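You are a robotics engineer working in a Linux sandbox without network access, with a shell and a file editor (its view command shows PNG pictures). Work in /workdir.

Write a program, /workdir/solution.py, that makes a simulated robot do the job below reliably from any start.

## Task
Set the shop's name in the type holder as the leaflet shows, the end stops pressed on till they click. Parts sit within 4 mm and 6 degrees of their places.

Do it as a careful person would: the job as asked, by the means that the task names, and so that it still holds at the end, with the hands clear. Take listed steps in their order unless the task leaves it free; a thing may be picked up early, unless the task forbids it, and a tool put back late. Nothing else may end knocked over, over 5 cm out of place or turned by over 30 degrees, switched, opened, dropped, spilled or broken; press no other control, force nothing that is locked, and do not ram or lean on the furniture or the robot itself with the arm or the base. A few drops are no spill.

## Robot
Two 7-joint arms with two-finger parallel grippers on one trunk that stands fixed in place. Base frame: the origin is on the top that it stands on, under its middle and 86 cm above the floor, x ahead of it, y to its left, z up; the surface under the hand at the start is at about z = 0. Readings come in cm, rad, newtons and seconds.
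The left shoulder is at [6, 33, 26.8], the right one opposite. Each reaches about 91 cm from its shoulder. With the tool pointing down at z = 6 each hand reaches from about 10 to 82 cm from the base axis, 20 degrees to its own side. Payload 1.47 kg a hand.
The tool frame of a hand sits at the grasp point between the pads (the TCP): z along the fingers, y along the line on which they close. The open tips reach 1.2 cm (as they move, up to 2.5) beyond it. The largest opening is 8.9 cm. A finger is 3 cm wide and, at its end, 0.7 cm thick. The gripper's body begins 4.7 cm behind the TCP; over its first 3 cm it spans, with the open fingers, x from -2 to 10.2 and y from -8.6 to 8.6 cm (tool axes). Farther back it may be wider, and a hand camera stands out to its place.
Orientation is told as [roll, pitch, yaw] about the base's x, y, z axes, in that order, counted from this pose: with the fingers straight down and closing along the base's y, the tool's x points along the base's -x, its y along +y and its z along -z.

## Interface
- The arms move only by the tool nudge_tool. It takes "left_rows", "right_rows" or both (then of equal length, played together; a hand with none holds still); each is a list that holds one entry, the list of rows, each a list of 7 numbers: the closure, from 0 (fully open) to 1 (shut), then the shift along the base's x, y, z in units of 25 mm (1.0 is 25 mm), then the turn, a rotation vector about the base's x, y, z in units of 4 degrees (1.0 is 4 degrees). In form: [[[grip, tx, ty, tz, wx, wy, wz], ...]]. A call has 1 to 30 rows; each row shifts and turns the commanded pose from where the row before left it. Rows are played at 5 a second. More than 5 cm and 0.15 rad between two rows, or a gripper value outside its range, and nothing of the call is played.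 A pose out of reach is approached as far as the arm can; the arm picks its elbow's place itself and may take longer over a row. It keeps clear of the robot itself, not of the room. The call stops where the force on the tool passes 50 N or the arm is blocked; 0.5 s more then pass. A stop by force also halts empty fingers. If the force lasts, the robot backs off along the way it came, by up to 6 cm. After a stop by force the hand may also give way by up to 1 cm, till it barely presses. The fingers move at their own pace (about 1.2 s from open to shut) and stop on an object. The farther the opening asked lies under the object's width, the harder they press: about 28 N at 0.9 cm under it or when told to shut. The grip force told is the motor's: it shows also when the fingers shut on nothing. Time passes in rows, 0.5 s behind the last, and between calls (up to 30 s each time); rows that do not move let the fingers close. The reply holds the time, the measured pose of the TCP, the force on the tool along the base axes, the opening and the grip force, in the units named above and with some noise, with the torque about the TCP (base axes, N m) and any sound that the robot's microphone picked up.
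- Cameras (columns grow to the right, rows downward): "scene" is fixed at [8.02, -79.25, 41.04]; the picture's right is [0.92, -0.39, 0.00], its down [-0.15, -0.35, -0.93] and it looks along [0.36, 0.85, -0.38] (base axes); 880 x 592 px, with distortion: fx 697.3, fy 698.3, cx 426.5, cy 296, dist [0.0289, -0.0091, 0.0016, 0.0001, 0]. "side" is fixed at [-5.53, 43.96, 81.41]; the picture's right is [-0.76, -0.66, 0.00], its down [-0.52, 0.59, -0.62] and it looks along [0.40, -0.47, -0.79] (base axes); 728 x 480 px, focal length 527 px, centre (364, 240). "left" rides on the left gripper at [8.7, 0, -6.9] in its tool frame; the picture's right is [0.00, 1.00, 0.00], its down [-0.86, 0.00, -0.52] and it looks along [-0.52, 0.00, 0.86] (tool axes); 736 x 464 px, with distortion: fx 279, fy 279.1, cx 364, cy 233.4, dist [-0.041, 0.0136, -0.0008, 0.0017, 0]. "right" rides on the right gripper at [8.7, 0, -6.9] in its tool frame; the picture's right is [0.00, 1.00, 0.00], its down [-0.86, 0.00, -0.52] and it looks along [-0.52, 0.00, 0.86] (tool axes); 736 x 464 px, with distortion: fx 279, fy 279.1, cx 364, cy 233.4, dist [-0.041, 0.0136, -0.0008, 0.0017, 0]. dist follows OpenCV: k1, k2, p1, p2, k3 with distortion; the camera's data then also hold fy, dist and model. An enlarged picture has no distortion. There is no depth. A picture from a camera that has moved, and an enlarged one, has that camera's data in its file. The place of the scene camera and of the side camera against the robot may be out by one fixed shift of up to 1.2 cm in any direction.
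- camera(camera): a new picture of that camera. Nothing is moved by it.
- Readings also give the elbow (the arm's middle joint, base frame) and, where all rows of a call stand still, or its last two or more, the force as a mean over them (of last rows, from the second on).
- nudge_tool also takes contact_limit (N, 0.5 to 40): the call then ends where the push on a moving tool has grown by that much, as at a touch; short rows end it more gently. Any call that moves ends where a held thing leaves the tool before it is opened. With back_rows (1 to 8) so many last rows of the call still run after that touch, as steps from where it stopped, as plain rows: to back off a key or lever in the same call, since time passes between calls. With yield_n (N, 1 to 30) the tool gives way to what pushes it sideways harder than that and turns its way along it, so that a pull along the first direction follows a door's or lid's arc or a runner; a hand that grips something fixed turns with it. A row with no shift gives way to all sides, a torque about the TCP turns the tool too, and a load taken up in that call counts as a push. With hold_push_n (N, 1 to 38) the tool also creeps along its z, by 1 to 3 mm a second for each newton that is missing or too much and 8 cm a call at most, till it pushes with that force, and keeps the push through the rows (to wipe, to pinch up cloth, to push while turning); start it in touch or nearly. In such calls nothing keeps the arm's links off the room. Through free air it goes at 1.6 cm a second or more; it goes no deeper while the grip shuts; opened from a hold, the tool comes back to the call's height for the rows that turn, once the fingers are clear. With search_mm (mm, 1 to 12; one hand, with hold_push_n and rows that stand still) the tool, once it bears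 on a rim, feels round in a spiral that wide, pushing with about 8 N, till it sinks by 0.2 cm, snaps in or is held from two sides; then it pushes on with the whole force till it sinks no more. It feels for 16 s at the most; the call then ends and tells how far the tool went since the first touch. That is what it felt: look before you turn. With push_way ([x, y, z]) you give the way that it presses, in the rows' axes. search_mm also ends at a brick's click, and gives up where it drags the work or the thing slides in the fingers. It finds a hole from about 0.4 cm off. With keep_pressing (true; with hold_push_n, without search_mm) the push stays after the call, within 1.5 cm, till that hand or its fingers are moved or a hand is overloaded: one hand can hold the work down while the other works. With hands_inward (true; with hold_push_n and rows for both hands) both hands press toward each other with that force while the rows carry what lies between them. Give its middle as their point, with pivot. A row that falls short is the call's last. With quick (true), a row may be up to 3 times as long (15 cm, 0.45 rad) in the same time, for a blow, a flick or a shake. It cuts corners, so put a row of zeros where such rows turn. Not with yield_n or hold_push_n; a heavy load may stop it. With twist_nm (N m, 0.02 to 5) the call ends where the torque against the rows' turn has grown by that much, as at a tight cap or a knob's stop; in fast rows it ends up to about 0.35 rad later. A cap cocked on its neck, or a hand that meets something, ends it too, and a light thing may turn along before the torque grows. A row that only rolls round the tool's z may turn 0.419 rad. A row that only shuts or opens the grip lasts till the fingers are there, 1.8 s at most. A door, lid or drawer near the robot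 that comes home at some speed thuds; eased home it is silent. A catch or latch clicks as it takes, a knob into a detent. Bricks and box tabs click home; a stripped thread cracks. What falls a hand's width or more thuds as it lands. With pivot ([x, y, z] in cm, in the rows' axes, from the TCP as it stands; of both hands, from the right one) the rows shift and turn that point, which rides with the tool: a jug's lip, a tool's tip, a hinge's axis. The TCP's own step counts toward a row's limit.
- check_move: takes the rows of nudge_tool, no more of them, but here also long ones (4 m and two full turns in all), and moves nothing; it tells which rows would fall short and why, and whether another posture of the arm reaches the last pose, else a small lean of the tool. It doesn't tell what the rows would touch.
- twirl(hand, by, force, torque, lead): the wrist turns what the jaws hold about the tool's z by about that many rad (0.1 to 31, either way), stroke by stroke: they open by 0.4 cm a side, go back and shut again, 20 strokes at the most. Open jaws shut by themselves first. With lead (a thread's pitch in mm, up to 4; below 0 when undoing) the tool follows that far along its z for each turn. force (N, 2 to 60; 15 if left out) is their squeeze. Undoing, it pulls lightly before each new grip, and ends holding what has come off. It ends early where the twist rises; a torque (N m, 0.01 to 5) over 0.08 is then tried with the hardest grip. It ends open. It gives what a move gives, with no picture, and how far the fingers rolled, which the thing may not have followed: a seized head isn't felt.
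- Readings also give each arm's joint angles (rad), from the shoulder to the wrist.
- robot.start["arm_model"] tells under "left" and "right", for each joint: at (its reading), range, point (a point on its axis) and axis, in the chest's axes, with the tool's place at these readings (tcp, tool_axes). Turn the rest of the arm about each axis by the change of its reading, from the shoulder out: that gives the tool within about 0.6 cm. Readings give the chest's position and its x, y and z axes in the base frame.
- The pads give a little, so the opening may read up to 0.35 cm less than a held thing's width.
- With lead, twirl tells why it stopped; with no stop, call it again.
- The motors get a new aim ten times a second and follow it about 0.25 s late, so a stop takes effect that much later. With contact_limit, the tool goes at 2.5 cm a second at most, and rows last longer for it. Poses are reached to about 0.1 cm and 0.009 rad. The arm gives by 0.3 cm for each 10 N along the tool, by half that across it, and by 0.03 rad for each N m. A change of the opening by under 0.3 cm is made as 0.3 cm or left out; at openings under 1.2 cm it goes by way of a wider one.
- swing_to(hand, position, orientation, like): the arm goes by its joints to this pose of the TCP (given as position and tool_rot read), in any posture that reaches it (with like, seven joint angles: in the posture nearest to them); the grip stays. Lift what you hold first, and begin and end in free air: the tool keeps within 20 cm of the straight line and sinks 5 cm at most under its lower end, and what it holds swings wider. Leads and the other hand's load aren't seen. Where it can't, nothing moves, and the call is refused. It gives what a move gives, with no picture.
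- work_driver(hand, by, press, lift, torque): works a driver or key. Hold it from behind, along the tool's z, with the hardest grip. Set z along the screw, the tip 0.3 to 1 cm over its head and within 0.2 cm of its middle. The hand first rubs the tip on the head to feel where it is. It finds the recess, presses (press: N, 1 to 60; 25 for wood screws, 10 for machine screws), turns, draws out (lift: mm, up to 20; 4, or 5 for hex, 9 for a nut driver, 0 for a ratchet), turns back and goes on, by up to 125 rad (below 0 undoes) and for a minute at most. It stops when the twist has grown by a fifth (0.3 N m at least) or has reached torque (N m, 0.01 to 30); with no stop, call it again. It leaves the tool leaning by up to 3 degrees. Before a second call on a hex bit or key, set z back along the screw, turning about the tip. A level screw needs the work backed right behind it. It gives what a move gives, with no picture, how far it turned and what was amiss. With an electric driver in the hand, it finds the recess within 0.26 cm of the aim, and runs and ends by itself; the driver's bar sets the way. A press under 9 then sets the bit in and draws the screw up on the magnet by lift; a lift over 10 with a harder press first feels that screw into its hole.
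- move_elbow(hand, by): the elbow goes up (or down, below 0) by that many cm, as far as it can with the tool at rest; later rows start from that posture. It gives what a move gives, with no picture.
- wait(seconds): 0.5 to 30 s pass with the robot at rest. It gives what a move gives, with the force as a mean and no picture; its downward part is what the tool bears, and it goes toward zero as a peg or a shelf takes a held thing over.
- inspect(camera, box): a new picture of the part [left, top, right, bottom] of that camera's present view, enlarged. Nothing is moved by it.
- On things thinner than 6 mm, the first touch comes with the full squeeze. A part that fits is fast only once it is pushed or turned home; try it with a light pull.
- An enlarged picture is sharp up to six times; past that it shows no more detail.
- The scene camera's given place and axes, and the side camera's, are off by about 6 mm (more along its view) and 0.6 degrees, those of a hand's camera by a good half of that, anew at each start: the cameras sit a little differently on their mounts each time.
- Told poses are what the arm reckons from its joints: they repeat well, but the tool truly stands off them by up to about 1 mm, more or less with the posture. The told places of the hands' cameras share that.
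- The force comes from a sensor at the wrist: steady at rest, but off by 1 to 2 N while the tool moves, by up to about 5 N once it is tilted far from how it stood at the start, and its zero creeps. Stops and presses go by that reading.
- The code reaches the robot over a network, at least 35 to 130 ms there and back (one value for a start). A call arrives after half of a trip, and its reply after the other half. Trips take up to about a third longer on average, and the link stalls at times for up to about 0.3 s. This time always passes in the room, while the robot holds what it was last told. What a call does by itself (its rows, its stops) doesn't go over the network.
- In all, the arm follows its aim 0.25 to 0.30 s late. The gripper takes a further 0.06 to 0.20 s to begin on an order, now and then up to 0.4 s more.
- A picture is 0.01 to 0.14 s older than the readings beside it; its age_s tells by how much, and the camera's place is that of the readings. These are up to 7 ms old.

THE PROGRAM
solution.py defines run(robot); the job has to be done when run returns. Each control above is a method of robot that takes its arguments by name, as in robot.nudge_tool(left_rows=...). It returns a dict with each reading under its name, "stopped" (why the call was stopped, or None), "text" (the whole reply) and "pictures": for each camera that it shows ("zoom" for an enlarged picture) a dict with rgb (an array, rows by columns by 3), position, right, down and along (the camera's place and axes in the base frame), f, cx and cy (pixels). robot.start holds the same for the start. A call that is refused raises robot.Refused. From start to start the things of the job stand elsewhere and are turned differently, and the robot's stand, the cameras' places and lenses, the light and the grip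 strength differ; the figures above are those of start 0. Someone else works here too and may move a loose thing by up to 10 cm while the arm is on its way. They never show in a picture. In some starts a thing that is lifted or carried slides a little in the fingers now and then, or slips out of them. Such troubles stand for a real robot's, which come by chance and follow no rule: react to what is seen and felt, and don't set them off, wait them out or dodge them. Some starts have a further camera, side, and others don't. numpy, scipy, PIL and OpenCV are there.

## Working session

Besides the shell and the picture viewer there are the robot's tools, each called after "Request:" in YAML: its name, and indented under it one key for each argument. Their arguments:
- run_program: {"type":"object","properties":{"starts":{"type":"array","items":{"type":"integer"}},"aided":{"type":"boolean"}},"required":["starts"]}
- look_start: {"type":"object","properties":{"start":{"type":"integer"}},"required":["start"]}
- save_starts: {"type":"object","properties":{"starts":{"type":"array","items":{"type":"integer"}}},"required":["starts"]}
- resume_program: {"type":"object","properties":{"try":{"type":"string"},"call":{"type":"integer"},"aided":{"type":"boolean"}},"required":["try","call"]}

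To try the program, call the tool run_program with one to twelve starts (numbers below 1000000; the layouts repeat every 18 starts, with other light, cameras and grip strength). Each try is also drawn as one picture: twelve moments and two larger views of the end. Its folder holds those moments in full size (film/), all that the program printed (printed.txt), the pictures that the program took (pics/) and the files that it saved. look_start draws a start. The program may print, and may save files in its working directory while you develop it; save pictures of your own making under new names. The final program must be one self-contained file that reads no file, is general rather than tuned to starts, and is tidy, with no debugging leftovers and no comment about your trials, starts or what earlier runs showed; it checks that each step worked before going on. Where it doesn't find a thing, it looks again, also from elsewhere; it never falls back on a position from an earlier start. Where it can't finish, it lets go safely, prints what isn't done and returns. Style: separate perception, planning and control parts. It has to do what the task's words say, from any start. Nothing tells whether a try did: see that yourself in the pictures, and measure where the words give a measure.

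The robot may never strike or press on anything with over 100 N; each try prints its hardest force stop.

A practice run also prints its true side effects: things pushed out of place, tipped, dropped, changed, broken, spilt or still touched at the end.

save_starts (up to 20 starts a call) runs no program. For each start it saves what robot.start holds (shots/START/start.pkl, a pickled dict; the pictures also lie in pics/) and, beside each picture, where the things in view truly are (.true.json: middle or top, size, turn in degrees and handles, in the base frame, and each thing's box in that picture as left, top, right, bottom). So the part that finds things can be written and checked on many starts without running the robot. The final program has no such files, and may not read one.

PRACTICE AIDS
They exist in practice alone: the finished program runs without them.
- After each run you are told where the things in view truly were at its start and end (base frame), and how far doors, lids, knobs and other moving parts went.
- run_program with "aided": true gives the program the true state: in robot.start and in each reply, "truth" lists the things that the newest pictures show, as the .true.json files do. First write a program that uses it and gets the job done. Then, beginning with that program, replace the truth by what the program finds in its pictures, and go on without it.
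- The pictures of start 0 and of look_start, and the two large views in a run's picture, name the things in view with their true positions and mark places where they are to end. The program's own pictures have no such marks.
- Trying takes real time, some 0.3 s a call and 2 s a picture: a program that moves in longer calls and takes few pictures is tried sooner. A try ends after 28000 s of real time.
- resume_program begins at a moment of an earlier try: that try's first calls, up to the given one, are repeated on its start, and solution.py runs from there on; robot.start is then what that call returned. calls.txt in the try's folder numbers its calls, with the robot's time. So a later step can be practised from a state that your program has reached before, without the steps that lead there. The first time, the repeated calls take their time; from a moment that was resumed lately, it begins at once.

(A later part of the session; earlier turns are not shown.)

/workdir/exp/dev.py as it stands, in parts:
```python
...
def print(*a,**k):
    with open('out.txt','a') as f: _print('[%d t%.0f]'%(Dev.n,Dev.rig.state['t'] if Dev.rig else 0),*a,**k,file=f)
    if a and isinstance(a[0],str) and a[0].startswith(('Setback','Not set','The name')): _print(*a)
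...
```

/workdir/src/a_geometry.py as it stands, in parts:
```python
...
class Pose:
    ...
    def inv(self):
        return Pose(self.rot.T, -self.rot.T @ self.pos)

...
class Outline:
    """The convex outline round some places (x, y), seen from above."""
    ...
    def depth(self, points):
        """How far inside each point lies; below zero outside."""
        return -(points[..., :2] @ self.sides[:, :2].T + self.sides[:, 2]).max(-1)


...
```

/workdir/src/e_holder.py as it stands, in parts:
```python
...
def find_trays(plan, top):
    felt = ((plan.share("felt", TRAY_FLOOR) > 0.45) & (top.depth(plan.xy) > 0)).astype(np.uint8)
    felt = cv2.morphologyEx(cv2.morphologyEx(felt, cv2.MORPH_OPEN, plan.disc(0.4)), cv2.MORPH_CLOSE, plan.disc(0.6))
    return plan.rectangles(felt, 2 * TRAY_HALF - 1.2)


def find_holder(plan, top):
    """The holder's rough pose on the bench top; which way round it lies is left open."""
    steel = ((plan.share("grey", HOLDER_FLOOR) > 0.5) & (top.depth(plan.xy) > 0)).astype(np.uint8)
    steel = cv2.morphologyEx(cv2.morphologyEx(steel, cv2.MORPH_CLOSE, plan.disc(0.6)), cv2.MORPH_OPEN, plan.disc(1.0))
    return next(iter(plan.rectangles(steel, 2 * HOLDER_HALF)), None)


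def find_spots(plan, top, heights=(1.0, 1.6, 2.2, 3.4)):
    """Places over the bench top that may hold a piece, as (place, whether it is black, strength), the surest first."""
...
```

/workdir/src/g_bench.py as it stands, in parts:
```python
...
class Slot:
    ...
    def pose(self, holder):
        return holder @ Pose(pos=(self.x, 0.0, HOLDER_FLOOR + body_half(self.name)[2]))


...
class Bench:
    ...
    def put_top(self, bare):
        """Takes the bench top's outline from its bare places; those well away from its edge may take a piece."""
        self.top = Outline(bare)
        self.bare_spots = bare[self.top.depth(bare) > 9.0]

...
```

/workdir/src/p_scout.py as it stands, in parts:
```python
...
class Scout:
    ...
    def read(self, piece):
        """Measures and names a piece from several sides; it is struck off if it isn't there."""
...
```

```bash
cd /workdir && cat src/q_handling.py src/k_moves.py
```

```text
# --------------------------------------------------------------------------
# Control: handling the pieces
# --------------------------------------------------------------------------

class Handling:
    """Carries out moves. While a piece is in a hand, held is its pose in that tool."""

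    # How freely a piece may have shifted and turned: about the base's axes, or across, along and up the fingers' gap.
    ON_BENCH = (1, 1, 0.05, 0.02, 0.02, 0.3)
    SLIDING = (0.005, 0.1, 1, 0.005, 0.003, 0.005)
    SWIVELLING = (0.1, 0.1, 1, 0.005, 0.4, 0.005)

    def __init__(self, rig, bench, travel, scout):
        self.rig, self.bench, self.travel, self.scout = rig, bench, travel, scout
        self.hand = self.piece = self.held = None

    def carry_out(self, move):
        self._pick(move)
        if not self.travel.go(self.hand, move.put_posture, self.piece, self.held):
            raise Setback(f"no way was found for the {self.piece.name}")
        self._look_at_load()
        if move.slot is None:
            self._set_down(move.target)
        else:
            self._insert(move)

    def _pose(self):
        return self.rig.tool(self.hand) @ self.held

    def _check_load(self):
        if not self.rig.holds(self.hand):
            raise Setback(f"the {self.piece.name} slipped out")

    def _bring(self, pose, stride, limit):
        """Moves the held piece to a pose; tells whether it touched something on the way."""
        stopped = self.rig.move(self.hand, pose @ self.held.inv(), stride, contact_limit=limit)
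        self._check_load()
        return bool(stopped)

    def _pick(self, move):
        rig, hand, piece, grasp = self.rig, move.hand, move.piece, move.grasp
        rig.grip(hand, grasp.opening)
        if not self.travel.go(hand, move.pick_posture):
            piece.failed_picks.append(piece.pose @ grasp.pose)
            raise Setback(f"no way was found to the {piece.name}")
        seen = self.scout.refit(hand, piece, 0.4, [self.ON_BENCH], 0.55 if piece.failed_picks else 0.68)
        if seen is None:
            piece.failed_picks.append(piece.pose @ grasp.pose)
            self.scout.read(piece)
            raise Setback(f"the {piece.name} isn't where it was seen")
        piece.pose = seen
        tool = seen @ grasp.pose
        up = way_out(tool)
        blocked = (rig.move(hand, tool.shifted(3.0 * up), 0.5, contact_limit=6)
                   or rig.move(hand, tool, 0.2, contact_limit=4))
        width = None
        if np.linalg.norm(rig.tool(hand).pos - tool.pos) < (0.2 if blocked else 0.3):
            self.held = grasp.pose.inv()
            self.held.pos[::2] = rig.tool(hand).into(seen.pos)[::2]
            rig.grip(hand, 0.0)
            width = rig.opening(hand) + PAD_GIVE if rig.holds(hand) else None
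        fits = width is not None and abs(width - grip_width(piece.name, grasp.axis)) < (0.22 if move.slot else 0.35)
        if fits and not (move.slot and self._held_crosswise(piece, width)):
            self.hand, self.piece = hand, piece
            piece.moves += 1
            piece.failed_picks, piece.impasses = [], 0
            rig.shift(hand, HOVER * up, 0.8)
            self._check_load()
            return
        rig.grip(hand, grasp.opening)
        rig.shift(hand, HOVER * up, 0.8)
        if fits:
            piece.pose, piece.turned_by_touch = seen @ Pose(yaw(math.pi / 2)), True
            raise Setback(f"the {piece.name} stands a quarter turn from how it looked")
        piece.failed_picks.append(tool)
        self.scout.read(piece)
        raise Setback(f"the fingers didn't get round the {piece.name}")

    @staticmethod
    def _held_crosswise(piece, width):
        """Whether the grip's width shows that a near-square piece is held by its narrower side."""
        return piece.name in (STOP, "O") and not piece.turned_by_touch and width < BODY_DEPTH - 0.05

    def _look_at_load(self):
        """Finds how the piece sits between the fingers."""
        tool, piece = self.rig.tool(self.hand), self.piece
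        up, closing = way_out(tool), tool.rot[:, 1]
        piece.pose = self._pose()
        seen = self.scout.refit(self.hand, piece, 0.5, [self.SLIDING, self.SWIVELLING], 0.5,
                                np.column_stack([np.cross(closing, up), closing, up]))
        self._check_load()
        if seen is None:
            raise Setback(f"the {piece.name} sits askew in the fingers")
        self.held = tool.inv() @ seen

    def _let_go(self, room):
        rig, hand = self.rig, self.hand
        self.piece.pose = self._pose()
        rig.grip(hand, rig.opening(hand) + room)
        self.hand = self.piece = self.held = None
        rig.shift(hand, way_out(rig.tool(hand)) * HOVER, 0.8)

    def _set_down(self, target):
        piece = self.piece
        if not self._bring(target.shifted(1.5 * EZ), 0.5, 6):
            self._bring(target.shifted(-0.6 * EZ), 0.12, 3)
        self._let_go(1.6)
        piece.pose = fallen_flat(piece.name, piece.pose)
        self.scout.read(piece)

    def _insert(self, move):
        bench, hand, piece, slot = self.bench, self.hand, self.piece, move.slot
        holder = self.scout.holder_from(hand, move.target.pos)
        target = holder @ bench.holder.inv() @ move.target
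        along = holder.rot[:, 0]
        drop = least_drop(self.travel.space(hand, piece), move.target @ self.held.inv())
        if drop is None:
            raise Setback(f"the {piece.name} has slid too far in the fingers")
        gap = 0.0 if piece.name == STOP else min(0.3, bench.room_after(slot) / 2)
        entry = target.shifted(-gap * along)
        self._bring(entry.shifted(2.8 * EZ), 0.5, 6)
        if piece.name == STOP:
            self._press_on(target)
        else:
            self._bring(entry.shifted((drop or -0.25) * EZ), 0.13, 3)
            self._feel_in(move.target.pos[2] + (drop + RAIL_TOP - HOLDER_FLOOR) / 2 + 0.05)
            if gap > 0.12:
                self._close_up(target, along)
            self._let_go(RELEASE_ROOM)
        if piece.pose.pos[2] > move.target.pos[2] + 0.4 and bench.is_tight(slot):
            self._press_top(hand, target.out(EZ * (piece.half[2] + RELIEF)), (6,))
        piece.slot, piece.pose = slot, move.target
        if not self.scout.sees_set(hand, piece, target):
            name, piece.slot = piece.name, None
            self.scout.read(piece)
            raise Setback(f"the {name} doesn't show in its place")

    def _feel_in(self, height):
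        """Works the held piece down under this height where it has come to bear on a rail or a neighbour."""
        for reach in (2.5, 2, 4):
            if self._pose().pos[2] < height:
                return
            self.rig.press(self.hand, 5, search_mm=reach)
            self._check_load()
        if self._pose().pos[2] > height:
            raise Setback(f"the {self.piece.name} didn't go into the channel")

    def _close_up(self, target, along):
        """Slides the held piece along the channel against its neighbour, more firmly where it stops short."""
        self.rig.shift(self.hand, 0.1 * EZ)
        short = (target.pos - self._pose().pos) @ along
        for limit in (3, 6, 6):
            self._bring(self._pose().shifted((short + 0.5) * along), 0.08, limit)
            short = (target.pos - self._pose().pos) @ along
            if short < 0.1:
                return

    def _press_on(self, target):
        """Feels the held stop onto its pin and presses it till it clicks."""
        rig, hand, piece, clicks = self.rig, self.hand, self.piece, self.rig.clicks
        if not self._bring(target.shifted(1.5 * EZ), 0.15, 3):
            self._bring(target, 0.05, 3)
        for reach in (3, 5):
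            rig.press(hand, 9, search_mm=reach)
            self._check_load()
            if rig.clicks > clicks or self._pose().pos[2] < target.pos[2] + 0.55:
                break
        else:
            raise Setback("the end stop didn't find its pin")
        if rig.clicks == clicks:
            rig.press(hand, 16)
        self._let_go(RELEASE_ROOM)
        if rig.clicks == clicks:
            self._press_top(hand, self._stop_top(piece), (24, 31, 38, 38))
        if rig.clicks == clicks:
            self.scout.read(piece)
            raise Setback("the end stop didn't click")

    def press_again(self, place):
        """After a pop at this place: presses the end stop there home again, or takes it for loose."""
        rig, bench = self.rig, self.bench
        stops = [piece for piece in bench.placed() if piece.name == STOP and np.linalg.norm(piece.pose.pos - place) < 8]
        for stop in stops:
            top, clicks = self._stop_top(stop), rig.clicks
            for hand, side in itertools.product(nearer_first(top), (0.0, math.pi)):
                if self.travel.reach(hand, Pose(upright_tool(heading(bench.holder) + side), top + 8 * EZ)):
                    self._press_top(hand, top, (16, 24, 31, 38, 38))
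                    break
            if rig.clicks == clicks:
                stop.slot = None
                self.scout.read(stop)
                raise Setback("an end stop has come off")

    def _stop_top(self, stop):
        """Where the fingertips press on an end stop: in its middle, or farther out once there is type beside it."""
        holder = self.bench.holder
        outward = holder.rot[:, 0] * np.sign(holder.into(stop.pose.pos)[0])
        return stop.pose.pos + EZ * stop.half[2] + outward * any(piece.name != STOP for piece in self.bench.placed())

    def _press_top(self, hand, top, forces):
        """Presses on the top of a piece with the shut fingertips, with each force in turn till it clicks."""
        rig, clicks = self.rig, self.rig.clicks
        rig.grip(hand, 0.0)
        tool = Pose(levelled(rig.tool(hand).rot), top + EZ * finger_tip(0.0))
        if not rig.move(hand, tool.shifted(1.5 * EZ), 0.5, contact_limit=6):
            rig.move(hand, tool.shifted(-0.8 * EZ), 0.12, contact_limit=3)
            for force in forces:
                if rig.clicks == clicks:
                    rig.press(hand, force)
        rig.move(hand, tool.shifted(4.0 * EZ), 0.8)
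        rig.grip(hand, 3.0)

    def put_away(self):
        """After a setback: sets a piece that is still held down on a bare spot, or strikes off a lost one."""
        try:
            if self.piece is not None:
                self._carry_aside()
        finally:
            if self.piece is not None:
                self._give_up_load()

    def _carry_aside(self):
        rig, hand, piece = self.rig, self.hand, self.piece
        if self._pose().pos[2] < 7.0:
            rig.shift(hand, way_out(rig.tool(hand)) * (8.0 - self._pose().pos[2]), 0.8)
        if not rig.holds(hand):
            return
        planner = Planner(hand, self.travel.space(hand, piece), rig.joints(hand), self.bench, piece)
        rot = levelled(self._pose().rot)
        rest = Pose(rot, EZ * rest_height(piece.name, rot))
        for target, posture in planner.puts(rest, self.held.inv(), planner.near):
            if self.travel.go(hand, posture, piece, self.held):
                self._set_down(target)
                return

    def _give_up_load(self):
        """Lowers whatever the hand still holds till it touches something, and opens the hand."""
        rig, hand = self.rig, self.hand
        self.bench.strike_off(self.piece)
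        if rig.holds(hand):
            rig.shift(hand, -EZ * self._pose().pos[2], 0.2, contact_limit=3)
            self._let_go(RELEASE_ROOM)
        self.hand = self.piece = self.held = None
        rig.grip(hand, 3.0)


# --------------------------------------------------------------------------
# Planning: grasps and moves
# --------------------------------------------------------------------------

HOVER = 5.5
MOST_DROP = 0.45
RELEASE_ROOM = 0.6
SET_DOWN_LEAN = 0.3


@dataclasses.dataclass
class Grasp:
    """A way to hold a piece: the tool's pose in the piece's frame, the axis that it closes along, its first opening."""

    pose: Pose
    axis: int
    opening: float
    cost: float


@dataclasses.dataclass
class Move:
    """One carry of a piece, to a slot or, without one, to a bare spot; the postures hover over both ends."""

    hand: str
    piece: Piece
    grasp: Grasp
    target: Pose
    slot: Slot
    pick_posture: np.ndarray
    put_posture: np.ndarray


def grip_width(name, axis):
    return 2 * body_half(name)[axis] + (RELIEF if axis == 2 and name != STOP else 0.0)


def way_out(tool):
    """The steepest way up that stays between the fingers."""
    return unit(EZ - tool.rot[:, 1] * tool.rot[2, 1])


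def hand_gaps(space, pose, rots, places, opening, inward):
    """Clearance of the whole hand at tool poses that are given in the frame of a piece at this pose."""
    rots, places = pose.rot @ rots, pose.out(places)
    return np.minimum(space.finger_gaps(rots, places, opening, inward, 0.6), space.body_gaps(rots, places) - 0.5)


def shortfall(gaps, wanted, least):
    """A cost that grows as gaps shrink under what is wanted, and bars those under the least."""
    return 3 * np.maximum(wanted - gaps, 0) + 20 * np.maximum(least + 0.1 - gaps, 0) + 20 * (gaps < least)


class GraspSearch:
    """Finds, for each way in which the fingers can point, where they best sit on a piece.

    ends are the poses that the piece takes, each with a function that rates tool poses in its frame.
    The pads have to cover least_area of the piece.
    """

    FACE = np.array(list(itertools.product(np.linspace(-0.95, 0.95, 20), repeat=2)))
    STEPS = np.array(list(itertools.product((0, -1, 1), repeat=2)), float)
    GRID = np.array(list(itertools.product(np.linspace(-1.5, 1.5, 7), np.linspace(-0.8, 0.8, 5))))

    def __init__(self, name, axis, ends, least_area=0.4):
        self.name, self.axis, self.ends, self.least_area = name, axis, ends, least_area
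        closing, *plane = np.roll(np.eye(3), -axis, axis=0)
        self.face = self.FACE @ (plane * body_half(name))
        self.face_area = 4 * np.prod(plane @ body_half(name))
        self.middle = closing * (grip_width(name, axis) / 2 - body_half(name)[axis])
        ways = [math.cos(angle) * plane[0] + math.sin(angle) * plane[1] for angle in np.arange(48) * math.pi / 24]
        rots = np.array([np.column_stack([np.cross(y, z), y, z]) for z in ways for y in (closing, -closing)])
        self.rots = rots[np.all([rots[:, :, 2] @ pose.rot[2] < -0.33 for pose, _ in ends], axis=0)]

    def _places(self, rots, seats):
        """Seats tell how far beside and beyond the piece's middle the fingertips are."""
        tip = finger_tip(grip_width(self.name, self.axis))
        return self.middle + rots[:, :, 0] * seats[:, :1] + rots[:, :, 2] * (seats[:, 1:] - tip)

    def _costs(self, seats):
        rots, flat = np.repeat(self.rots, seats.shape[1], 0), seats.reshape(-1, 2)
        beside = FINGER_HALF_WIDTH - 0.15 - np.abs(rots[:, :, 0] @ self.face.T - flat[:, :1])
        behind = flat[:, 1:] - 0.1 - rots[:, :, 2] @ self.face.T
        area = self.face_area * np.clip(np.minimum(beside, behind) / 0.1 + 0.5, 0, 1).mean(1)
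        weak = 6 * self.least_area * np.maximum(1 / (area + 0.01) - 0.4, 0)
        costs = weak + 20 * (area < self.least_area) + 0.15 * np.abs(flat[:, 0])
        hopeful = area > 0.6 * self.least_area
        for _, rate in self.ends:
            costs[hopeful] += rate(rots[hopeful], self._places(rots, flat)[hopeful])
        return (costs + 100 * ~hopeful).reshape(seats.shape[:2])

    def grasps(self, opening):
        if not len(self.rots):
            return []
        seats, rows = np.zeros((len(self.rots), 2)), np.arange(len(self.rots))
        for steps in (self.GRID, 0.25 * self.STEPS, 0.12 * self.STEPS, 0.06 * self.STEPS, 0.04 * self.STEPS):
            costs = self._costs(seats[:, None] + steps)
            seats = seats + steps[costs.argmin(1)]
        return [Grasp(Pose(rot, place), self.axis, opening, cost)
                for rot, place, cost in zip(self.rots, self._places(self.rots, seats), costs.min(1)[rows]) if cost < 20]


class Planner:
    """Plans the moves of one piece for one hand, with the other hand at rest.

    Each time that no move was found for the piece, smaller holds and closer gaps are allowed.
    """

    def __init__(self, hand, space, near, bench, piece):
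        self.hand, self.space, self.near, self.bench, self.piece = hand, space, near, bench, piece

    def insertion(self, slot):
        """The best move straight into a slot, and by how much it is worse than one from a free place."""
        name, target = self.piece.name, slot.pose(self.bench.holder)
        rate = functools.partial(self._rate_slot, self.bench.is_tight(slot) or self.piece.impasses > 0)
        end = (target, functools.partial(rate, target))
        ideal = min((grasp.cost for grasp in GraspSearch(name, 1, [end]).grasps(0.0)), default=0.0)
        options = []
        for flip in (0.0, math.pi) if name in SAME_UPSIDE_DOWN else (0.0,):
            turned = target @ Pose(yaw(flip))
            end = (turned, functools.partial(rate, turned))
            options += [(grasp, turned) for grasp in self._grasps(self.piece.pose, end, (1,))]
        best = (None, math.inf)
        for grasp, turned in sorted(options, key=lambda option: option[0].cost):
            if grasp.cost - ideal > best[1]:
                break
            pick = self.hover_posture(self.piece.pose @ grasp.pose, grasp.opening, self.near)
            put = pick and self.hover_posture(turned @ grasp.pose, BODY_DEPTH + RELEASE_ROOM, pick[0])
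            if put and (excess := grasp.cost - ideal + 0.15 * (pick[1] + put[1])) < best[1]:
                best = (Move(self.hand, self.piece, grasp, turned, slot, pick[0], put[0]), excess)
        return best

    def staging(self, pose, turns_left):
        """A move to a bare spot that stands the piece up, or from which so many more moves will."""
        upright = [np.eye(3)]
        others = [turn(way * math.pi / 2) for way in (EX, -EX, EY, -EY)] + [turn(EX * math.pi)]
        for rot in sorted(others, key=lambda rot: -rot[2] @ pose.rot[2]) if turns_left else upright:
            if abs(rot[2] @ pose.rot[2]) < 0.5:
                rot = rot @ turn(SET_DOWN_LEAN * unit(np.cross(pose.rot[2], rot[2])))
            rest = Pose(rot, EZ * rest_height(self.piece.name, rot))
            for grasp in self._grasps(pose, (rest, functools.partial(self._rate_bare, rest)), range(3))[:14]:
                pick = self.hover_posture(pose @ grasp.pose, grasp.opening, self.near)
                for target, put in itertools.islice(self.puts(rest, grasp.pose, pick[0]), 3) if pick else ():
                    if not turns_left or self.staging(fallen_flat(self.piece.name, target), turns_left - 1):
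                        return Move(self.hand, self.piece, grasp, target, None, pick[0], put)
        return None

    def puts(self, rest, grasp, near):
        """Poses on bare spots at which this grasp can set the piece down, each with its hover posture."""
        tool, start = rest @ grasp, self.space.arm.tool(near)
        options = []
        for spot, cost in self._bare_spots(start.pos):
            for angle in np.arange(12) * math.pi / 6:
                frame = flat_pose(*spot, angle)
                options.append((cost + 0.6 * np.linalg.norm(start.step_to(frame @ tool)[3:]), frame))
        frames = [frame for _, frame in sorted(options, key=lambda option: option[0])]
        if not frames:
            return
        rots, places = np.array([f.rot @ tool.rot for f in frames]), np.array([f.out(tool.pos) for f in frames])
        raised = hand_gaps(self.space, Pose(pos=EZ * 0.5), rots, places, 5.5, 1.6)
        found = []
        for frame in itertools.islice(itertools.compress(frames, raised > 0.45), 40):
            if put := self.hover_posture(frame @ tool, 4.0, near):
                found.append((put[1], len(found), frame @ rest, put[0]))
                if len(found) == 6:
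                    break
        yield from ((target, posture) for _, _, target, posture in sorted(found))

    def hover_posture(self, tool, opening, near):
        """A posture over this tool pose from which the arm can go straight down to it, with its cost."""
        lift = way_out(tool) * HOVER
        on_the_way = tool.pos + np.outer((0.5, 1), lift)
        if hand_gaps(self.space, Pose(), np.array([tool.rot] * 2), on_the_way, opening, 0).min() < 0.05:
            return None
        for posture, cost in self.space.postures(tool, near, 3):
            halfway = self.space.follow(posture, tool.shifted(lift / 2))
            hover = None if halfway is None else self.space.follow(halfway, tool.shifted(lift))
            if hover is not None:
                return hover, cost
        return None

    def _bare_spots(self, start):
        """A few spots on the bench top with room all round, each with a cost."""
        spots = self.bench.bare_spots
        room = Boxes(self.bench.boxes(self.piece)[1:]).distances(np.c_[spots, np.ones(len(spots))]).min(1)
        reach = np.linalg.norm(spots - self.space.arm.shoulder[:2], axis=1)
        costs = (0.8 * np.maximum(8 - room, 0) + 0.2 * np.maximum(np.abs(reach - 36) - 9, 0)
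                 + 0.3 * np.maximum(20 - spots[:, 0], 0) + 0.05 * np.linalg.norm(spots - start[:2], axis=1))
        chosen = []
        for k in np.argsort(costs):
            if len(chosen) < 6 and room[k] > 3.5 and all(np.linalg.norm(spots[k] - spot) > 6 for spot, _ in chosen):
                chosen.append((spots[k], costs[k]))
        return chosen

    def _grasps(self, pose, end, axes):
        """Grasps that are clear both where the piece lies and at the other end, best first."""
        grasps = []
        for axis in axes:
            if max(abs(pose.rot[2, axis]), abs(end[0].rot[2, axis])) > 0.75:
                continue
            for room, penalty in ((1.2, 0.0), (0.65, 1.0)):
                width = grip_width(self.piece.name, axis)
                rate = functools.partial(self._rate_pick, pose, width, room)
                search = GraspSearch(self.piece.name, axis, [(pose, rate), end], 0.4 / (1 + self.piece.impasses))
                found = search.grasps(width + room)
                for grasp in found:
                    grasp.cost += penalty + 1.5 * (axis == 2)
                grasps += found
                if any(grasp.cost < 2.0 for grasp in found):
                    break
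        return sorted(grasps, key=lambda grasp: grasp.cost)

    def _rate_pick(self, pose, width, room, rots, places):
        gaps = hand_gaps(self.space, pose, rots, places, width + room, room / 2 + 0.15)
        lean = np.arccos(np.clip(-rots[:, :, 2] @ pose.rot[2], -1, 1))
        costs = shortfall(gaps, 0.5, 0.1 - 0.06 * self.piece.impasses) + lean ** 2
        for failed in self.piece.failed_picks:
            alike = np.abs(np.einsum("ij,nij->nj", failed.rot, pose.rot @ rots)).min(1) > 0.95
            costs += 3.0 * alike * np.maximum(1 - np.linalg.norm(pose.out(places) - failed.pos, axis=1), 0)
        return costs

    def _rate_slot(self, may_drop, target, rots, places):
        def gaps(drop):
            return hand_gaps(self.space, target.shifted(EZ * drop), rots, places, BODY_DEPTH + RELEASE_ROOM, 0.5)

        lean = np.arccos(np.clip(-rots[:, 2, 2], -1, 1))
        seated = shortfall(gaps(0.0), 0.25, 0.05)
        if self.piece.name == STOP:
            return seated + 12 * lean ** 2 + 2 * np.abs(places[:, 0])
        dropped = shortfall(gaps(MOST_DROP), 0.25, 0.05) + 1.5 if may_drop else np.inf
        return np.minimum(seated, dropped) + 3 * lean ** 2

    def _rate_bare(self, rest, rots, places):
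        centres, halves = hand_boxes(3.0)
        corners = (centres[:, None] + halves[:, None] * CORNERS).reshape(-1, 3)
        ups, heights = np.einsum("j,njk->nk", rest.rot[2], rots), rest.out(places)[:, 2]
        balls = Space.HAND_BALLS
        gaps = heights + np.minimum((ups @ corners.T).min(1), (ups @ balls[:, :3].T - balls[:, 3]).min(1) - 0.5)
        return shortfall(gaps, 0.5, 0.15) + np.arccos(np.clip(-ups[:, 2], -1, 1)) ** 2


def best_move(planners, slot):
    """The next move for a piece: into its slot if a good grasp allows it, else to a bare spot."""
    piece, direct, excess = planners[0].piece, None, math.inf
    for planner in planners if piece.face_up and piece.name == slot.name else ():
        direct, excess = min((direct, excess), planner.insertion(slot), key=lambda option: option[1])
        if excess < 2.5:
            break
    if direct is not None and (excess < 3.2 or piece.moves > 1):
        return direct
    stagings = (planner.staging(piece.pose, turns) for turns in range(3) for planner in planners)
    return next(filter(None, stagings), direct)


def least_drop(space, tool):
    """How far above this pose the tool must stay for the fingers to keep clear; None if that is too far."""
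    drops = np.arange(0.0, MOST_DROP + 0.12, 0.05)
    gaps = space.finger_gaps(np.tile(tool.rot, (len(drops), 1, 1)), tool.pos + drops[:, None] * EZ,
                             BODY_DEPTH + RELEASE_ROOM, 0.5)
    return next((drop for drop, gap in zip(drops, gaps) if gap > min(0.08, gaps.max() - 0.01) > -0.05), None)
```

```bash
cd /workdir && cat exp/t_plan.py exp/t_wide.py exp/base.py exp/dev.py exp/runpics.py; cat lg.sh; ls runs
```

```text
exec(open('exp/base.py').read())
import os
def make_bench(s):
    fn=f'/workdir/v/bench{s}.pkl'
    st=pickle.load(open(f'/workdir/shots/{s}/start.pkl','rb'))
    arms={h:Arm(st['arm_model'][h],np.array(st['chest position'])) for h in HANDS}
    if not os.path.exists(fn):
        D=views_of(s); b=truth_bench(truth_of(D),[arms[h].shoulder for h in HANDS]); P=[]
        for t,V,bl in piece_sets(s):
            c=np.array(t['centre']); dark=t['name']=='end stop'
            S=[x for x in (Sight(v,c,dark,bl) for v in V) if x.hull is not None]
            r=Reading(S,c,0.,dark,ALL_PIECES); p=b.settled(r.name,r.pose.shifted(-.15*EZ)); P.append((r.name,p.rot,p.pos))
        pickle.dump((P,[(p.rot,p.pos) for p in(b.leaflet,b.holder,*b.trays)]),open(fn,'wb'))
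    P,F=pickle.load(open(fn,'rb')); b=Bench([arms[h].shoulder for h in HANDS]); b.surveyed=True
    b.leaflet,b.holder,*b.trays=[Pose(*f) for f in F]
    for n,r,c in P:
        p=Piece(c,n==STOP); p.name=n; p.pose=Pose(r,c); p.sure=True; b.pieces.append(p)
    b.bare_spots=np.array([(x,y) for x in range(12,50,2) for y in range(-54,55,2)],float)
    return b,arms
def simulate(b,arms,verbose=True):
    rest={}
    for h in HANDS:
        rest[h]=Space(arms[h],b.boxes(),arms[OTHER[h]],np.zeros(7)).postures(Pose(upright_tool(math.pi),(33,52*SIDE[h],24)),np.array([1.2,-.3,-.6,2.2,-.2,1.2,0]))[0][0]
    def planners(p): return [Planner(h,Space(arms[h],b.boxes(p),arms[OTHER[h]],rest[OTHER[h]]),rest[h],b,p) for h in sorted(HANDS,key=lambda h:-SIDE[h]*p.pose.pos[1])]
    n=0; fails=0; worst=0
    while b.open_slots():
        slot=b.open_slots()[0]; t0=time.time()
        p=max((p for p in b.loose() if p.name==slot.name),key=lambda p:(p.moves,p.pose.rot[2,2])); P=planners(p)
        m=best_move(P,slot)
        if m is None or p.moves>4:
            print('   FAIL',p.name,p.pose.pos,p.pose.rot[2]); fails+=1; p.slot=slot; p.pose=slot.pose(b.holder); continue
        a,c=p.pose@m.grasp.pose,m.target@m.grasp.pose
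        sp=P[0].space if P[0].hand==m.hand else P[1].space
        r=sp.route(m.pick_posture,m.put_posture,2.1,(m.grasp.pose.inv(),p.half)); r0=sp.route(rest[m.hand],m.pick_posture,8.89)
        if verbose or r is None or r0 is None or m.grasp.cost>7: print('  %-8s %-5s %s up%s -> %s ax%d op%.1f cost %.1f tilt %2.0f/%2.0f legs %s %s %.1fs'%(p.name,m.hand,p.pose.pos.round(0),p.pose.rot[2].round(1),'slot' if m.slot else (m.target.pos.round(0),m.target.rot[2].round(0)),m.grasp.axis,m.grasp.opening,m.grasp.cost,np.degrees(np.arccos(min(1,-a.rot[2,2]))),np.degrees(np.arccos(min(1,-c.rot[2,2]))),r0 and len(r0),r and len(r),time.time()-t0),m.target.into(c.out(EZ*2.49)).round(2) if m.slot else '')
        p.pose=m.target if m.slot else fallen_flat(p.name,m.target); p.slot=m.slot; p.moves+=1; n+=1
    return n,fails
if __name__=='__main__':
  for s in eval(sys.argv[1]):
    b,arms=make_bench(s); t0=time.time(); print(s,simulate(b,arms,len(sys.argv)>2),round(time.time()-t0),flush=True)
exec(open('/workdir/exp/runpics.py').read())
ims=[]
for d in sorted(glob.glob('runs/021_start*')+glob.glob('runs/018*')+glob.glob('runs/023_start1*')):
    run=d[5:]; n=int(sorted(glob.glob(d+'/job_*.pkl'))[0][-8:-4]); job=load_job(run,n); b=job.bench
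    get,L,err=run_views(run)
    calls=[int(l.split()[0]) for l in open(d+'/calls.txt') if l.split()[-1]=='camera' and int(l.split()[0])<45][:8]
    views=[get(n) for n in calls]; t=time.time()
    plan=Plan(views,(-8,62),(-78,78),Boxes(b.backdrop()),[])
    bare=find_bare_spots(plan); hull=cv2.convexHull(bare.astype(np.float32))
    ins=lambda p:cv2.pointPolygonTest(hull,(float(p[0]),float(p[1])),True)
    spots=find_spots(plan)
    false=[(np.round(p[:2]).astype(int).tolist(),round(float(s),1)) for p,k,s in spots if ins(p)>-1.5 and min(np.linalg.norm(q.pose.pos[:2]-p[:2]) for q in b.pieces)>4]
    print(run,'%.0fs'%(time.time()-t),'x %.0f..%.0f y %.0f..%.0f'%(bare[:,0].min(),bare[:,0].max(),bare[:,1].min(),bare[:,1].max()),'true inside by %.1f'%min(ins(p.pose.pos) for p in b.pieces),len(spots),'false',false)
    pts=np.dstack([plan.xy,np.zeros(plan.xy.shape[:2])])
    im=(sum(w[...,None]*v.sample(bgr(v),v.project(pts)) for v,w in zip(views,plan.weights))/(plan.seen[...,None]+.02)).astype(np.uint8)
    cv2.polylines(im,[((hull[:,0]-plan.origin)/plan.CELL)[:,::-1].astype(np.int32)],True,(0,0,255),2)
    ims.append(cv2.resize(im[::-1,::-1],None,fx=.55,fy=.55,interpolation=cv2.INTER_AREA))
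mont(ims,3)
import pickle,sys,glob,time,json
for f in sorted(glob.glob('/workdir/src/[a-y]_*.py')): exec(compile(open(f).read(),f,'exec'))
sys.path.insert(0,'/workdir/exp')
from mont import mont
np.set_printoptions(precision=3,suppress=True,linewidth=170)
def toolpose(st,h): return Pose(Rotation.from_euler('xyz',st[h+'_tool_rot']).as_matrix()@TOOL_DOWN,st[h+'_position'])
def drawsegs(im,v,S,col=(0,0,255)):
    for a,b in S:
        p=v.project(np.array([a,b])); cv2.line(im,tuple((p[0]*16).astype(int)),tuple((p[1]*16).astype(int)),col,1,cv2.LINE_AA,4)
def bgr(v): return np.ascontiguousarray(v.rgb[:,:,::-1])
_src=open('/workdir/exp/common.py').read().replace("def print(*a,**k):","def _p2(*a,**k):")
exec(_src)
def data(s):
    return pickle.load(open(sorted(glob.glob(f'/workdir/runs/*_start{s}/data.pkl'))[-1],'rb'))
def views_of(s):
    D=data(s); st=pickle.load(open(f'/workdir/shots/{s}/start.pkl','rb'))
    W={h:wood_tint(View(st['pictures'][h])) for h in HANDS}
    for d in D['log']:
        d['v']=unpack(d); d['v'].wood=W[d['hand']]; del d['png']; dress(d['v'])
    D['start']=st; D['s']=s; D['W']=W
    return D
def maskim(v):
    c=Colours(v,1.2); im=bgr(v).copy(); o=im.copy()
    o[c.felt]=(0,160,0); o[c.grey]=(255,200,0); o[c.black]=(255,0,255); o[c.brass]=(0,0,255)
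    return cv2.addWeighted(im,.5,o,.5,0)

def dress(v,opening=8.89,err=None):
    tool=v.pose@CAMERA_MOUNT.inv()
    c,h=hand_boxes(opening); v.fingers=Boxes([(tool@Pose(pos=a),b+.15) for a,b in zip(c[2:],h[2:])])
    v.links=np.vstack([spheres(MAST_CAPSULES)]+[spheres([((6,y,2),(6,y,30),5.5)]) for y in(33,-33)])
    return v
def truth_of(D):
    th=list(D['truth'])
    for d in D['log']:
        if d['tag'].startswith('over') and d.get('truth'): th+=d['truth']
    for f in glob.glob('/workdir/shots/%d/pics/*.true.json'%D['s']): th+=json.load(open(f))['things']
    return list({(t['name'],tuple(t['centre'])):t for t in th}.values())
def drawbox(im,v,pose,half,col=(0,0,255)):
    S=[(pose.out(a*half),pose.out(b*half)) for a in CORNERS for b in CORNERS if np.abs(a-b).sum()==2 and tuple(a)<tuple(b)]
    drawsegs(im,v,S,col); return im
def piece_sets(s):
    D=views_of(s); T=truth_bench(truth_of(D),[]); out=[]
    for k in sorted({d['k'] for d in D['log'] if d['tag']=='piece'}):
        ds=[d for d in D['log'] if d['tag']=='piece' and d['k']==k]; t=ds[0]['truth']
        me=min(T.pieces,key=lambda p:np.linalg.norm(p.pose.pos-t['centre']))
        for p in T.pieces: p.name=STOP
        out.append((t,[d['v'] for d in ds],Boxes(T.boxes(me)[1:])))
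    return out


# ---------------- development wrapper (never part of the final program) ----------------
import pickle, time, traceback, re
np.set_printoptions(precision=2,suppress=True,linewidth=200)
_print=print
class Dev: rig=None; n=0; pic=0; truth={}; job=None; last=None
def print(*a,**k):
    with open('out.txt','a') as f: _print('[%d t%.0f]'%(Dev.n,Dev.rig.state['t'] if Dev.rig else 0),*a,**k,file=f)
    if a and isinstance(a[0],str) and a[0].startswith(('Setback','Not set','The name')): _print(*a)
def dev_wrap(cls,name,after=None,before=None):
    old=getattr(cls,name)
    def new(self,*a,**k):
        if before: before(self,*a,**k)
        r=old(self,*a,**k)
        if after: after(self,r,*a,**k)
        return r
    setattr(cls,name,new)
def dev_call(self,r,control,**k):
    Dev.n+=1
    for t in r.get('truth') or []: Dev.truth[(t['name'],tuple(t['centre']))]=t
    if control in('camera','inspect'): Dev.last=r.get('truth'); Dev.pic=Dev.n; return
    h=k.get('hand') or ('left' if 'left_rows' in k else 'right')
    opts={a:b for a,b in k.items() if a in('contact_limit','hold_push_n','search_mm')}
    extra=[l for l in r['text'].split('\n') if not re.match(r'(t|left_|right_|chest)[\w ]*:',l) and l.strip()] if 'search_mm' in k else ''
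    tl=self.tool(h)
    print('   ',control[:5],h[0],opts or '',tl.pos,'F',np.array(r[h+'_wrist_force']),'op',r[h+'_opening'],r[h+'_gripper_force'],r['stopped'] or '',r.get('heard') or '',extra or '')
dev_wrap(Rig,'_call',dev_call,lambda self,*a,**k:setattr(Dev,'rig',self))
def dev_truth(pos):
    if not Dev.last: return ''
    t=min(Dev.last,key=lambda t:np.linalg.norm(t['centre']-pos))
    return '| truth %s err %s yaw %s tilt %s'%(t['name'],pos-t['centre'],t['yaw'],t['tilt'])
def dev_pose(p,name): return '%s yaw %.1f tilt %.1f %s'%(p.pos,math.degrees(heading(p)),math.degrees(math.acos(max(-1,min(1,p.rot[2,2])))),dev_truth(p.out(EZ*(0 if name==STOP else .1))))
dev_wrap(Reading,'__init__',lambda s,r,sights,*a:print('  reading',len(sights),s.name,'share %.2f margin %.1f'%(s.share,s.margin),s.sure,dev_pose(s.pose,s.name)))
dev_wrap(Scout,'read',lambda s,r,p:print('READ',p in s.bench.pieces,p.name,p.sure,'IN SLOT' if p.slot else '',dev_pose(p.pose,p.name)))
dev_wrap(Scout,'calibrate',lambda s,r,h:print('CALIB',h,s.rig.mount_error[h].pos,turn_vector(s.rig.mount_error[h].rot)*1000))
dev_wrap(Scout,'survey',lambda s,r,**k:print('SURVEYED',[p.name+'?'*(not p.sure) for p in s.bench.loose()],len(s.bench.trays),len(s.bench.bare_spots)),lambda s,**k:print('SURVEY',k))
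dev_wrap(Scout,'_locate_holder',lambda s,r,h:print('HOLDER',s.bench.holder and (s.bench.holder.pos,math.degrees(heading(s.bench.holder)))))
dev_wrap(Scout,'holder_from',lambda s,r,h,p:print('  holder here',r is not s.bench.holder,r.into(p)-s.bench.holder.into(p),'%.2f'%math.degrees(heading(r)-heading(s.bench.holder))))
_track=track_piece
Dev.tracks=[]
def track_piece(sight,pose,name,slack,freedom,axes):
    r=_track(sight,pose,name,slack,freedom,axes); Dev.tracks.append((sight,pose,axes,r)); return r
def dev_refit(s,r,h,p,*a,**k):
    T,Dev.tracks=Dev.tracks,[]
    if not T: print('  refit',p.name,'no hull'); return
    sight,pose,axes,_=T[0]; v=sight.view; q=r or T[-1][3][0]; share=max(t[3][1] for t in T); half=p.half
    print('  refit','held' if len(T)>1 else '',p.name,r is not None,'share',np.array([t[3][1] for t in T]),'moved',(q.pos-pose.pos)@axes,np.degrees(turn_vector(q.rot@pose.rot.T))@axes,dev_pose(q,p.name))
    if len(T)>1: pickle.dump(dict(jpg=cv2.imencode('.png',v.rgb)[1],view={k:x for k,x in v.__dict__.items() if k in('wood','focal','centre','dist','links')},cam=(v.pose.rot,v.pose.pos),fingers=v.fingers.__dict__,pose=(pose.rot,pose.pos),axes=axes,name=p.name,truth=Dev.last),open('held_%04d.pkl'%Dev.n,'wb'))
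    im=np.ascontiguousarray(v.rgb[:,:,::-1]); pts,_,seen=piece_edges(sight,q,half,p.name)
    for x in v.project(q.out(pts*(half-BEVEL)))[seen]: cv2.circle(im,tuple(int(round(c)) for c in np.clip(x,-999,999)),1,(0,0,255),-1)
    cv2.putText(im,'%d %s %.2f'%(Dev.n,p.name,share),(140,30),0,.9,(255,255,0),2); cv2.imwrite('fit_%04d.jpg'%Dev.n,im[:,130:610])
dev_wrap(Scout,'refit',dev_refit)
_fme=fit_mount_error
def fit_mount_error(v,o):
    r=_fme(v,o); print('  calib share %.2f'%r[1],r[0].pos,turn_vector(r[0].rot)*1000); return r
def dev_move(s,m):
    a,c=m.piece.pose@m.grasp.pose,m.target@m.grasp.pose
    print('MOVE',m.piece.name,m.hand,m.piece.pose.pos,'up',m.piece.pose.rot[2],'->','slot' if m.slot else 'stage',m.target.pos,'ax%d op%.1f cost %.1f tilt %.0f/%.0f'%(m.grasp.axis,m.grasp.opening,m.grasp.cost,np.degrees(np.arccos(min(1,-a.rot[2,2]))),np.degrees(np.arccos(min(1,-c.rot[2,2])))),'cpu %.0f'%time.process_time())
dev_wrap(Handling,'carry_out',None,dev_move)
def dev_load(s,r,*a,**k):
    if s.piece is not None and s.bench.holder is not None:
        p=s.bench.holder.inv()@s._pose()
        if abs(p.pos[1])<2 and p.pos[2]<6: print('      piece in holder',p.pos-EZ*(HOLDER_FLOOR+s.piece.half[2]))
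dev_wrap(Handling,'_check_load',dev_load)
_least=least_drop
def least_drop(*a):
    r=_least(*a); print('  drop',r); return r
dev_wrap(Space,'route',lambda s,r,*a,**k:r is None and print('   no route'))
dev_wrap(Rig,'swing',lambda s,r,h,q:s.stands_in(h,q) or print('   swing','astray' if r else 'refused',q,s.joints(h)))
_fh=fit_holder
def fit_holder(*a,**k):
    r=_fh(*a,**k); print('  holder share %.2f'%r[1]); return r
_lv=label_votes
def label_votes(*a,**k):
    r=_lv(*a,**k); print('  label votes %.2f'%r); return r
_sp=shows_piece
def shows_piece(sight,pose,name):
    r=_sp(sight,pose,name); v=sight.view
    m=face_patch(sight,pose,body_half(STOP)[2],sight.colours.brass|sight.colours.wood,(0.8,0.8),0.1).mean() if name==STOP else letter_match(sight,pose,name,0.24)
    print('  shows',name,r,'%.2f'%m,dev_truth(pose.out(EZ*(0 if name==STOP else .1))))
    im=np.ascontiguousarray(v.rgb[:,:,::-1]); cv2.putText(im,'%d %s %.2f'%(Dev.n,name,m),(140,30),0,.9,(255,255,0),2); cv2.imwrite('set_%04d.jpg'%Dev.n,im)
    return r
_succeeds=Job.succeeds
def dev_succeeds(self,action,*a):
    def logged(*a):
        try: action(*a)
        except Setback: raise
        except Exception: print(traceback.format_exc()); _print('TROUBLE',traceback.format_exc()[-200:]); raise
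    return _succeeds(self,logged,*a)
Job.succeeds=dev_succeeds
def dev_checkpoint(s,slot):
    rig=s.rig; tr=s.troubles; s.troubles=None; keep=rig.robot,rig.state; rig.robot=None; rig.state={k:v for k,v in rig.state.items() if k!='pictures'}
    views=rig.first_views; rig.first_views={h:View.__new__(View) for h in HANDS}
    for h in HANDS: rig.first_views[h].__dict__={k:v for k,v in views[h].__dict__.items() if k not in('rgb','_log')}
    import sys,types
    m=sys.modules.setdefault(Job.__module__,types.ModuleType(Job.__module__)); m.__dict__.update({k:v for k,v in globals().items() if isinstance(v,type)})
    try: pickle.dump(s,open('job_%04d.pkl'%Dev.n,'wb'))
    except Exception as e: print('pickle',e)
    rig.robot,rig.state=keep; rig.first_views=views; s.troubles=tr
dev_wrap(Job,'step',None,dev_checkpoint)
class DevUnpickler(pickle.Unpickler):
    def find_class(self,m,n): return globals()[n] if n in globals() and isinstance(globals()[n],type) and not m.startswith(('numpy','scipy','builtins')) else super().find_class(m,n)
Piece.impasses=0; Rig.pops=[]
def dev_sabotage(s,move):
    # recovery test: let go of a few pieces over the holder
    if not SABOTAGE: return
    b=s.bench
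    if not hasattr(b,'drops'): b.drops=list(np.random.default_rng(int(abs(b.holder.pos[1])*100)).choice(11,SABOTAGE,replace=False))
    k=[x is move.slot for x in b.slots].index(True)
    if k in b.drops:
        b.drops.remove(k); rng=np.random.default_rng(Dev.n); off=b.holder.rot@np.r_[rng.uniform(-1,2.5),rng.uniform(-1,1),0]
        print('TEST DROP',k,off); s.rig.shift(s.hand,off); s.rig.grip(s.hand,3.5); s.rig.grip(s.hand,0.0); s._check_load()
dev_wrap(Handling,'_insert',None,dev_sabotage)
def run(robot):
    try:
        if RESUME:
            import base64,io,zlib
            job=DevUnpickler(io.BytesIO(zlib.decompress(base64.b64decode(RESUME[1])))).load(); job.rig.robot=robot; job.troubles=(Setback,robot.Refused,ValueError,cv2.error); Dev.n=RESUME[0]; Dev.rig=job.rig
            job.run.__func__(job)
        else: Job(robot).run()
    except Exception:
        print(traceback.format_exc()); _print('CRASH',traceback.format_exc()[-300:])
    print('END cpu %.0f'%time.process_time())
dev_wrap(Scout,'_spots_on_holder',lambda s,r:print('ON HOLDER',[(np.round(s.bench.holder.into(p),1).tolist(),d,round(float(x),2)) for p,d,x in r]))
exec(open('/workdir/exp/base.py').read())
import re,os
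def run_views(run):
    """call number -> loader of the View; hand from the last move"""
    d='/workdir/runs/%s/'%run
    calls=[int(l.split()[0]) for l in open(d+'calls.txt') if l.split()[-1] in('inspect','camera')]
    files=sorted((f for f in os.listdir(d+'pics') if f.endswith('.json') and not f.startswith('000') and 'true' not in f),key=lambda f:int(f.split('_')[0]))
    assert len(files)==len(calls),(len(files),len(calls))
    L=open(d+'out.txt').read().split('\n'); hand={}; err={}; op={}
    for l in L:
        if m:=re.match(r'\[(\d+) t\d+\]\s+(swing|nudge) ([lr]) .* op (\S+)',l): hand[int(m[1])]={'l':'left','r':'right'}[m[3]]; op[int(m[1])]=float(m[4])
        if m:=re.search(r'CALIB (\w+) \[(.*)\] \[(.*)\]',l): err[m[1]]=Pose(turn(np.array(m[3].split(),float)/1000),np.array(m[2].split(),float))
    def pic(f):
        j=json.load(open(d+'pics/'+f)); j['rgb']=cv2.imread(d+'pics/'+f[:-4]+'png')[:,:,::-1]; return j
    W={h:wood_tint(View(pic('000_%s.json'%h))) for h in HANDS}
    F=dict(zip(calls,files))
    def get(n,raw=False):
        k=max(k for k in hand if k<n); h=hand[k]
        v=View(pic(F[n]),None,W[h]); dress(v,op[k]); v.told=v.pose
        if not raw: v.pose=v.pose@err[h]
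        v.hand=h; return v
    return get,L,err
def true_holder(s):
    for f in glob.glob('/workdir/shots/%d/pics/*.true.json'%(s%18)):
        for t in json.load(open(f))['things']:
            if 'holder' in t['name']: return flat_pose(*t['centre'][:2],math.radians(t['yaw']))
import types,io
class UP(pickle.Unpickler):
    def find_class(self,m,n): return globals()[n] if n in globals() and isinstance(globals()[n],type) and not m.startswith(('numpy','scipy','builtins')) else super().find_class(m,n)
def load_job(run,n):
    Piece.impasses=0; Rig.pops=[]
    return UP(open('/workdir/runs/%s/job_%04d.pkl'%(run,n),'rb')).load()
def pic_calls(run,a,b): return [int(l.split()[0]) for l in open('/workdir/runs/%s/calls.txt'%run) if l.split()[-1]=='inspect' and a<int(l.split()[0])<=b]
#!/bin/bash
# lg.sh RUNDIR FROM TO [width] : log without plain swings / grips
awk -v a=$2 -v b=$3 '{n=substr($1,2)+0} n>=a&&n<=b' runs/$1/out.txt | grep -vE '^\[[0-9]+ t[0-9]+\]     swing [lr] .* [0-9.]+  +$' | sed -E "s/stopped in row ([0-9]+) \([a-z]+ hand\): /r\1 /; s/the force on the tool changed.*/TOUCH/; s/; the commanded pose.*//; s/'contact_limit'/cl/; s/'hold_push_n'/push/; s/'search_mm'/s/; s/ t[0-9]+\]/]/; s/  +/ /g; s/truth (letter )?//; s/ type err/ e/" | cut -c1-${4:-170}
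002_start1
003_start0
004_start17
005_start16
005_start8
006_start17
007_start17
008_start17
009_start17
010_start0
010_start2
011_start1
011_start10
011_start11
011_start3
011_start4
011_start5
011_start6
011_start7
011_start8
011_start9
012_start0
012_start1
013_start0
013_start1
014_start0
015_start0
016_start0
016_start1
017_start0
018_start2
018_start3
018_start4
018_start5
018_start6
018_start7
019_start0
020_start7
021_start10
021_start11
021_start12
021_start13
021_start14
021_start15
021_start16
021_start17
021_start8
021_start9
022_start18
022_start19
022_start20
022_start21
022_start26
022_start28
023_start18
023_start19
023_start20
023_start21
023_start26
023_start28
024_start100
024_start101
024_start102
024_start103
024_start104
024_start105
024_start106
024_start107
024_start108
024_start109
025_start110
025_start111
025_start112
025_start113
025_start114
025_start115
025_start116
025_start117
025_start128
025_start133
```

```bash
cd /workdir && python3 - <<'P'
s=open('exp/t_plan.py').read()
s=s.replace("b.bare_spots=np.array([(x,y) for x in range(12,50,2) for y in range(-54,55,2)],float)","b.put_top(np.array([(x,y) for x in range(-4,59,2) for y in range(-56,57,2)],float))")
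s=s.replace("(m.grasp.pose.inv(),p.half))","(m.grasp.pose.inv(),p.half,b.top))")
open('exp/t_plan.py','w').write(s)
s=open('exp/t_wide.py').read()
s=s.replace("spots=find_spots(plan)","top=Outline(bare); spots=find_spots(plan,top); hp=find_holder(plan,top); print('   holder',hp and np.round(hp.pos[:2]-b.holder.pos[:2],1),'trays',len(find_trays(plan,top)),len(b.trays),'staging',(top.depth(bare)>9).sum(),'holder depth %.1f'%top.depth(b.holder.pos),'weakest true %.2f'%min(max([s for p,k,s in spots if np.linalg.norm(q.pose.pos[:2]-p[:2])<2.5],default=0) for q in b.pieces))")
open('exp/t_wide.py','w').write(s)
P
nproc; (for r in "range(0,4)" "range(4,8)" "range(8,12)"; do OMP_NUM_THREADS=1 python3 exp/t_plan.py "$r" & done; OMP_NUM_THREADS=1 python3 exp/t_wide.py; wait) 2>&1 | cut -c1-250
```

```text
2
0 (18, 0) 64
8 (17, 0) 64
   holder [0.  0.1] trays 2 2 staging 588 holder depth 22.8 weakest true 1.44
018_start2 4s x -4..58 y -62..52 true inside by 15.3 15 false []
   holder [ 0. -0.] trays 2 2 staging 648 holder depth 30.4 weakest true 1.50
018_start3 3s x -4..58 y -60..52 true inside by 19.8 20 false []
   holder [-0. -0.] trays 2 2 staging 634 holder depth 28.9 weakest true 1.99
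018_start4 3s x -4..58 y -58..58 true inside by 15.4 20 false []
   holder [ 0.1 -0.1] trays 2 2 staging 637 holder depth 27.4 weakest true 2.13
018_start5 3s x -4..58 y -60..52 true inside by 19.4 17 false []
   holder [-0.  -0.1] trays 2 2 staging 600 holder depth 29.3 weakest true 1.39
018_start6 4s x -4..58 y -56..56 true inside by 18.6 18 false []
   holder [-0.1 -0. ] trays 2 2 staging 632 holder depth 23.2 weakest true 1.60
018_start7 3s x -4..58 y -70..44 true inside by 15.4 18 false []
   holder [-0. -0.] trays 2 2 staging 654 holder depth 28.9 weakest true 1.51
021_start10 3s x -4..58 y -60..52 true inside by 18.5 16 false []
   holder [-0.1  0. ] trays 2 2 staging 692 holder depth 30.9 weakest true 1.68
021_start11 3s x -4..58 y -56..56 true inside by 17.5 19 false []
   holder [ 0.1 -0. ] trays 2 2 staging 637 holder depth 27.6 weakest true 2.03
021_start12 3s x -4..58 y -66..48 true inside by 15.8 20 false []
   holder None trays 1 2 staging 227 holder depth -0.0 weakest true 0.00
021_start13 1s x -4..58 y -12..52 true inside by -31.8 12 false []
   holder [-0.  0.] trays 2 2 staging 690 holder depth 27.4 weakest true 1.92
021_start14 3s x -4..58 y -56..56 true inside by 15.5 19 false []
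   holder [ 0.2 -0. ] trays 2 2 staging 635 holder depth 25.7 weakest true 1.54
021_start15 3s x -4..58 y -56..56 true inside by 17.6 17 false []
   holder [-0.1  0. ] trays 2 2 staging 693 holder depth 23.8 weakest true 1.56
021_start16 4s x -4..58 y -56..56 true inside by 17.5 18 false []
   holder [ 0.  -0.1] trays 2 2 staging 643 holder depth 27.0 weakest true 1.69
021_start17 3s x -4..58 y -56..56 true inside by 16.6 21 false []
   holder [ 0.  -0.2] trays 2 2 staging 687 holder depth 26.3 weakest true 1.96
021_start8 4s x -4..58 y -52..62 true inside by 20.7 19 false []
   holder [-0. -0.] trays 2 2 staging 688 holder depth 24.9 weakest true 1.94
021_start9 4s x -4..58 y -52..60 true inside by 15.3 20 false []
   holder [0.1 0. ] trays 2 2 staging 683 holder depth 29.4 weakest true 1.68
023_start18 3s x -4..58 y -56..56 true inside by 20.6 18 false []
   holder [0.1 0. ] trays 2 2 staging 685 holder depth 27.7 weakest true 1.56
023_start19 3s x -4..58 y -56..56 true inside by 16.0 20 false []
4 (20, 0) 69
9 (17, 0) 41
1 (20, 0) 62
5 (19, 0) 64
10 (20, 0) 65
  V        left  [16. 33.  1.] up[-1.  0.  0.] -> (array([32., 46.,  1.]), array([-1.,  0.,  0.])) ax1 op2.8 cost 8.9 tilt 53/52 legs 2 1 3.4s 
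6 (19, 0) 51
2 (20, 0) 71
11 (14, 0) 56
7 (15, 0) 45
3 (17, 0) 52
```

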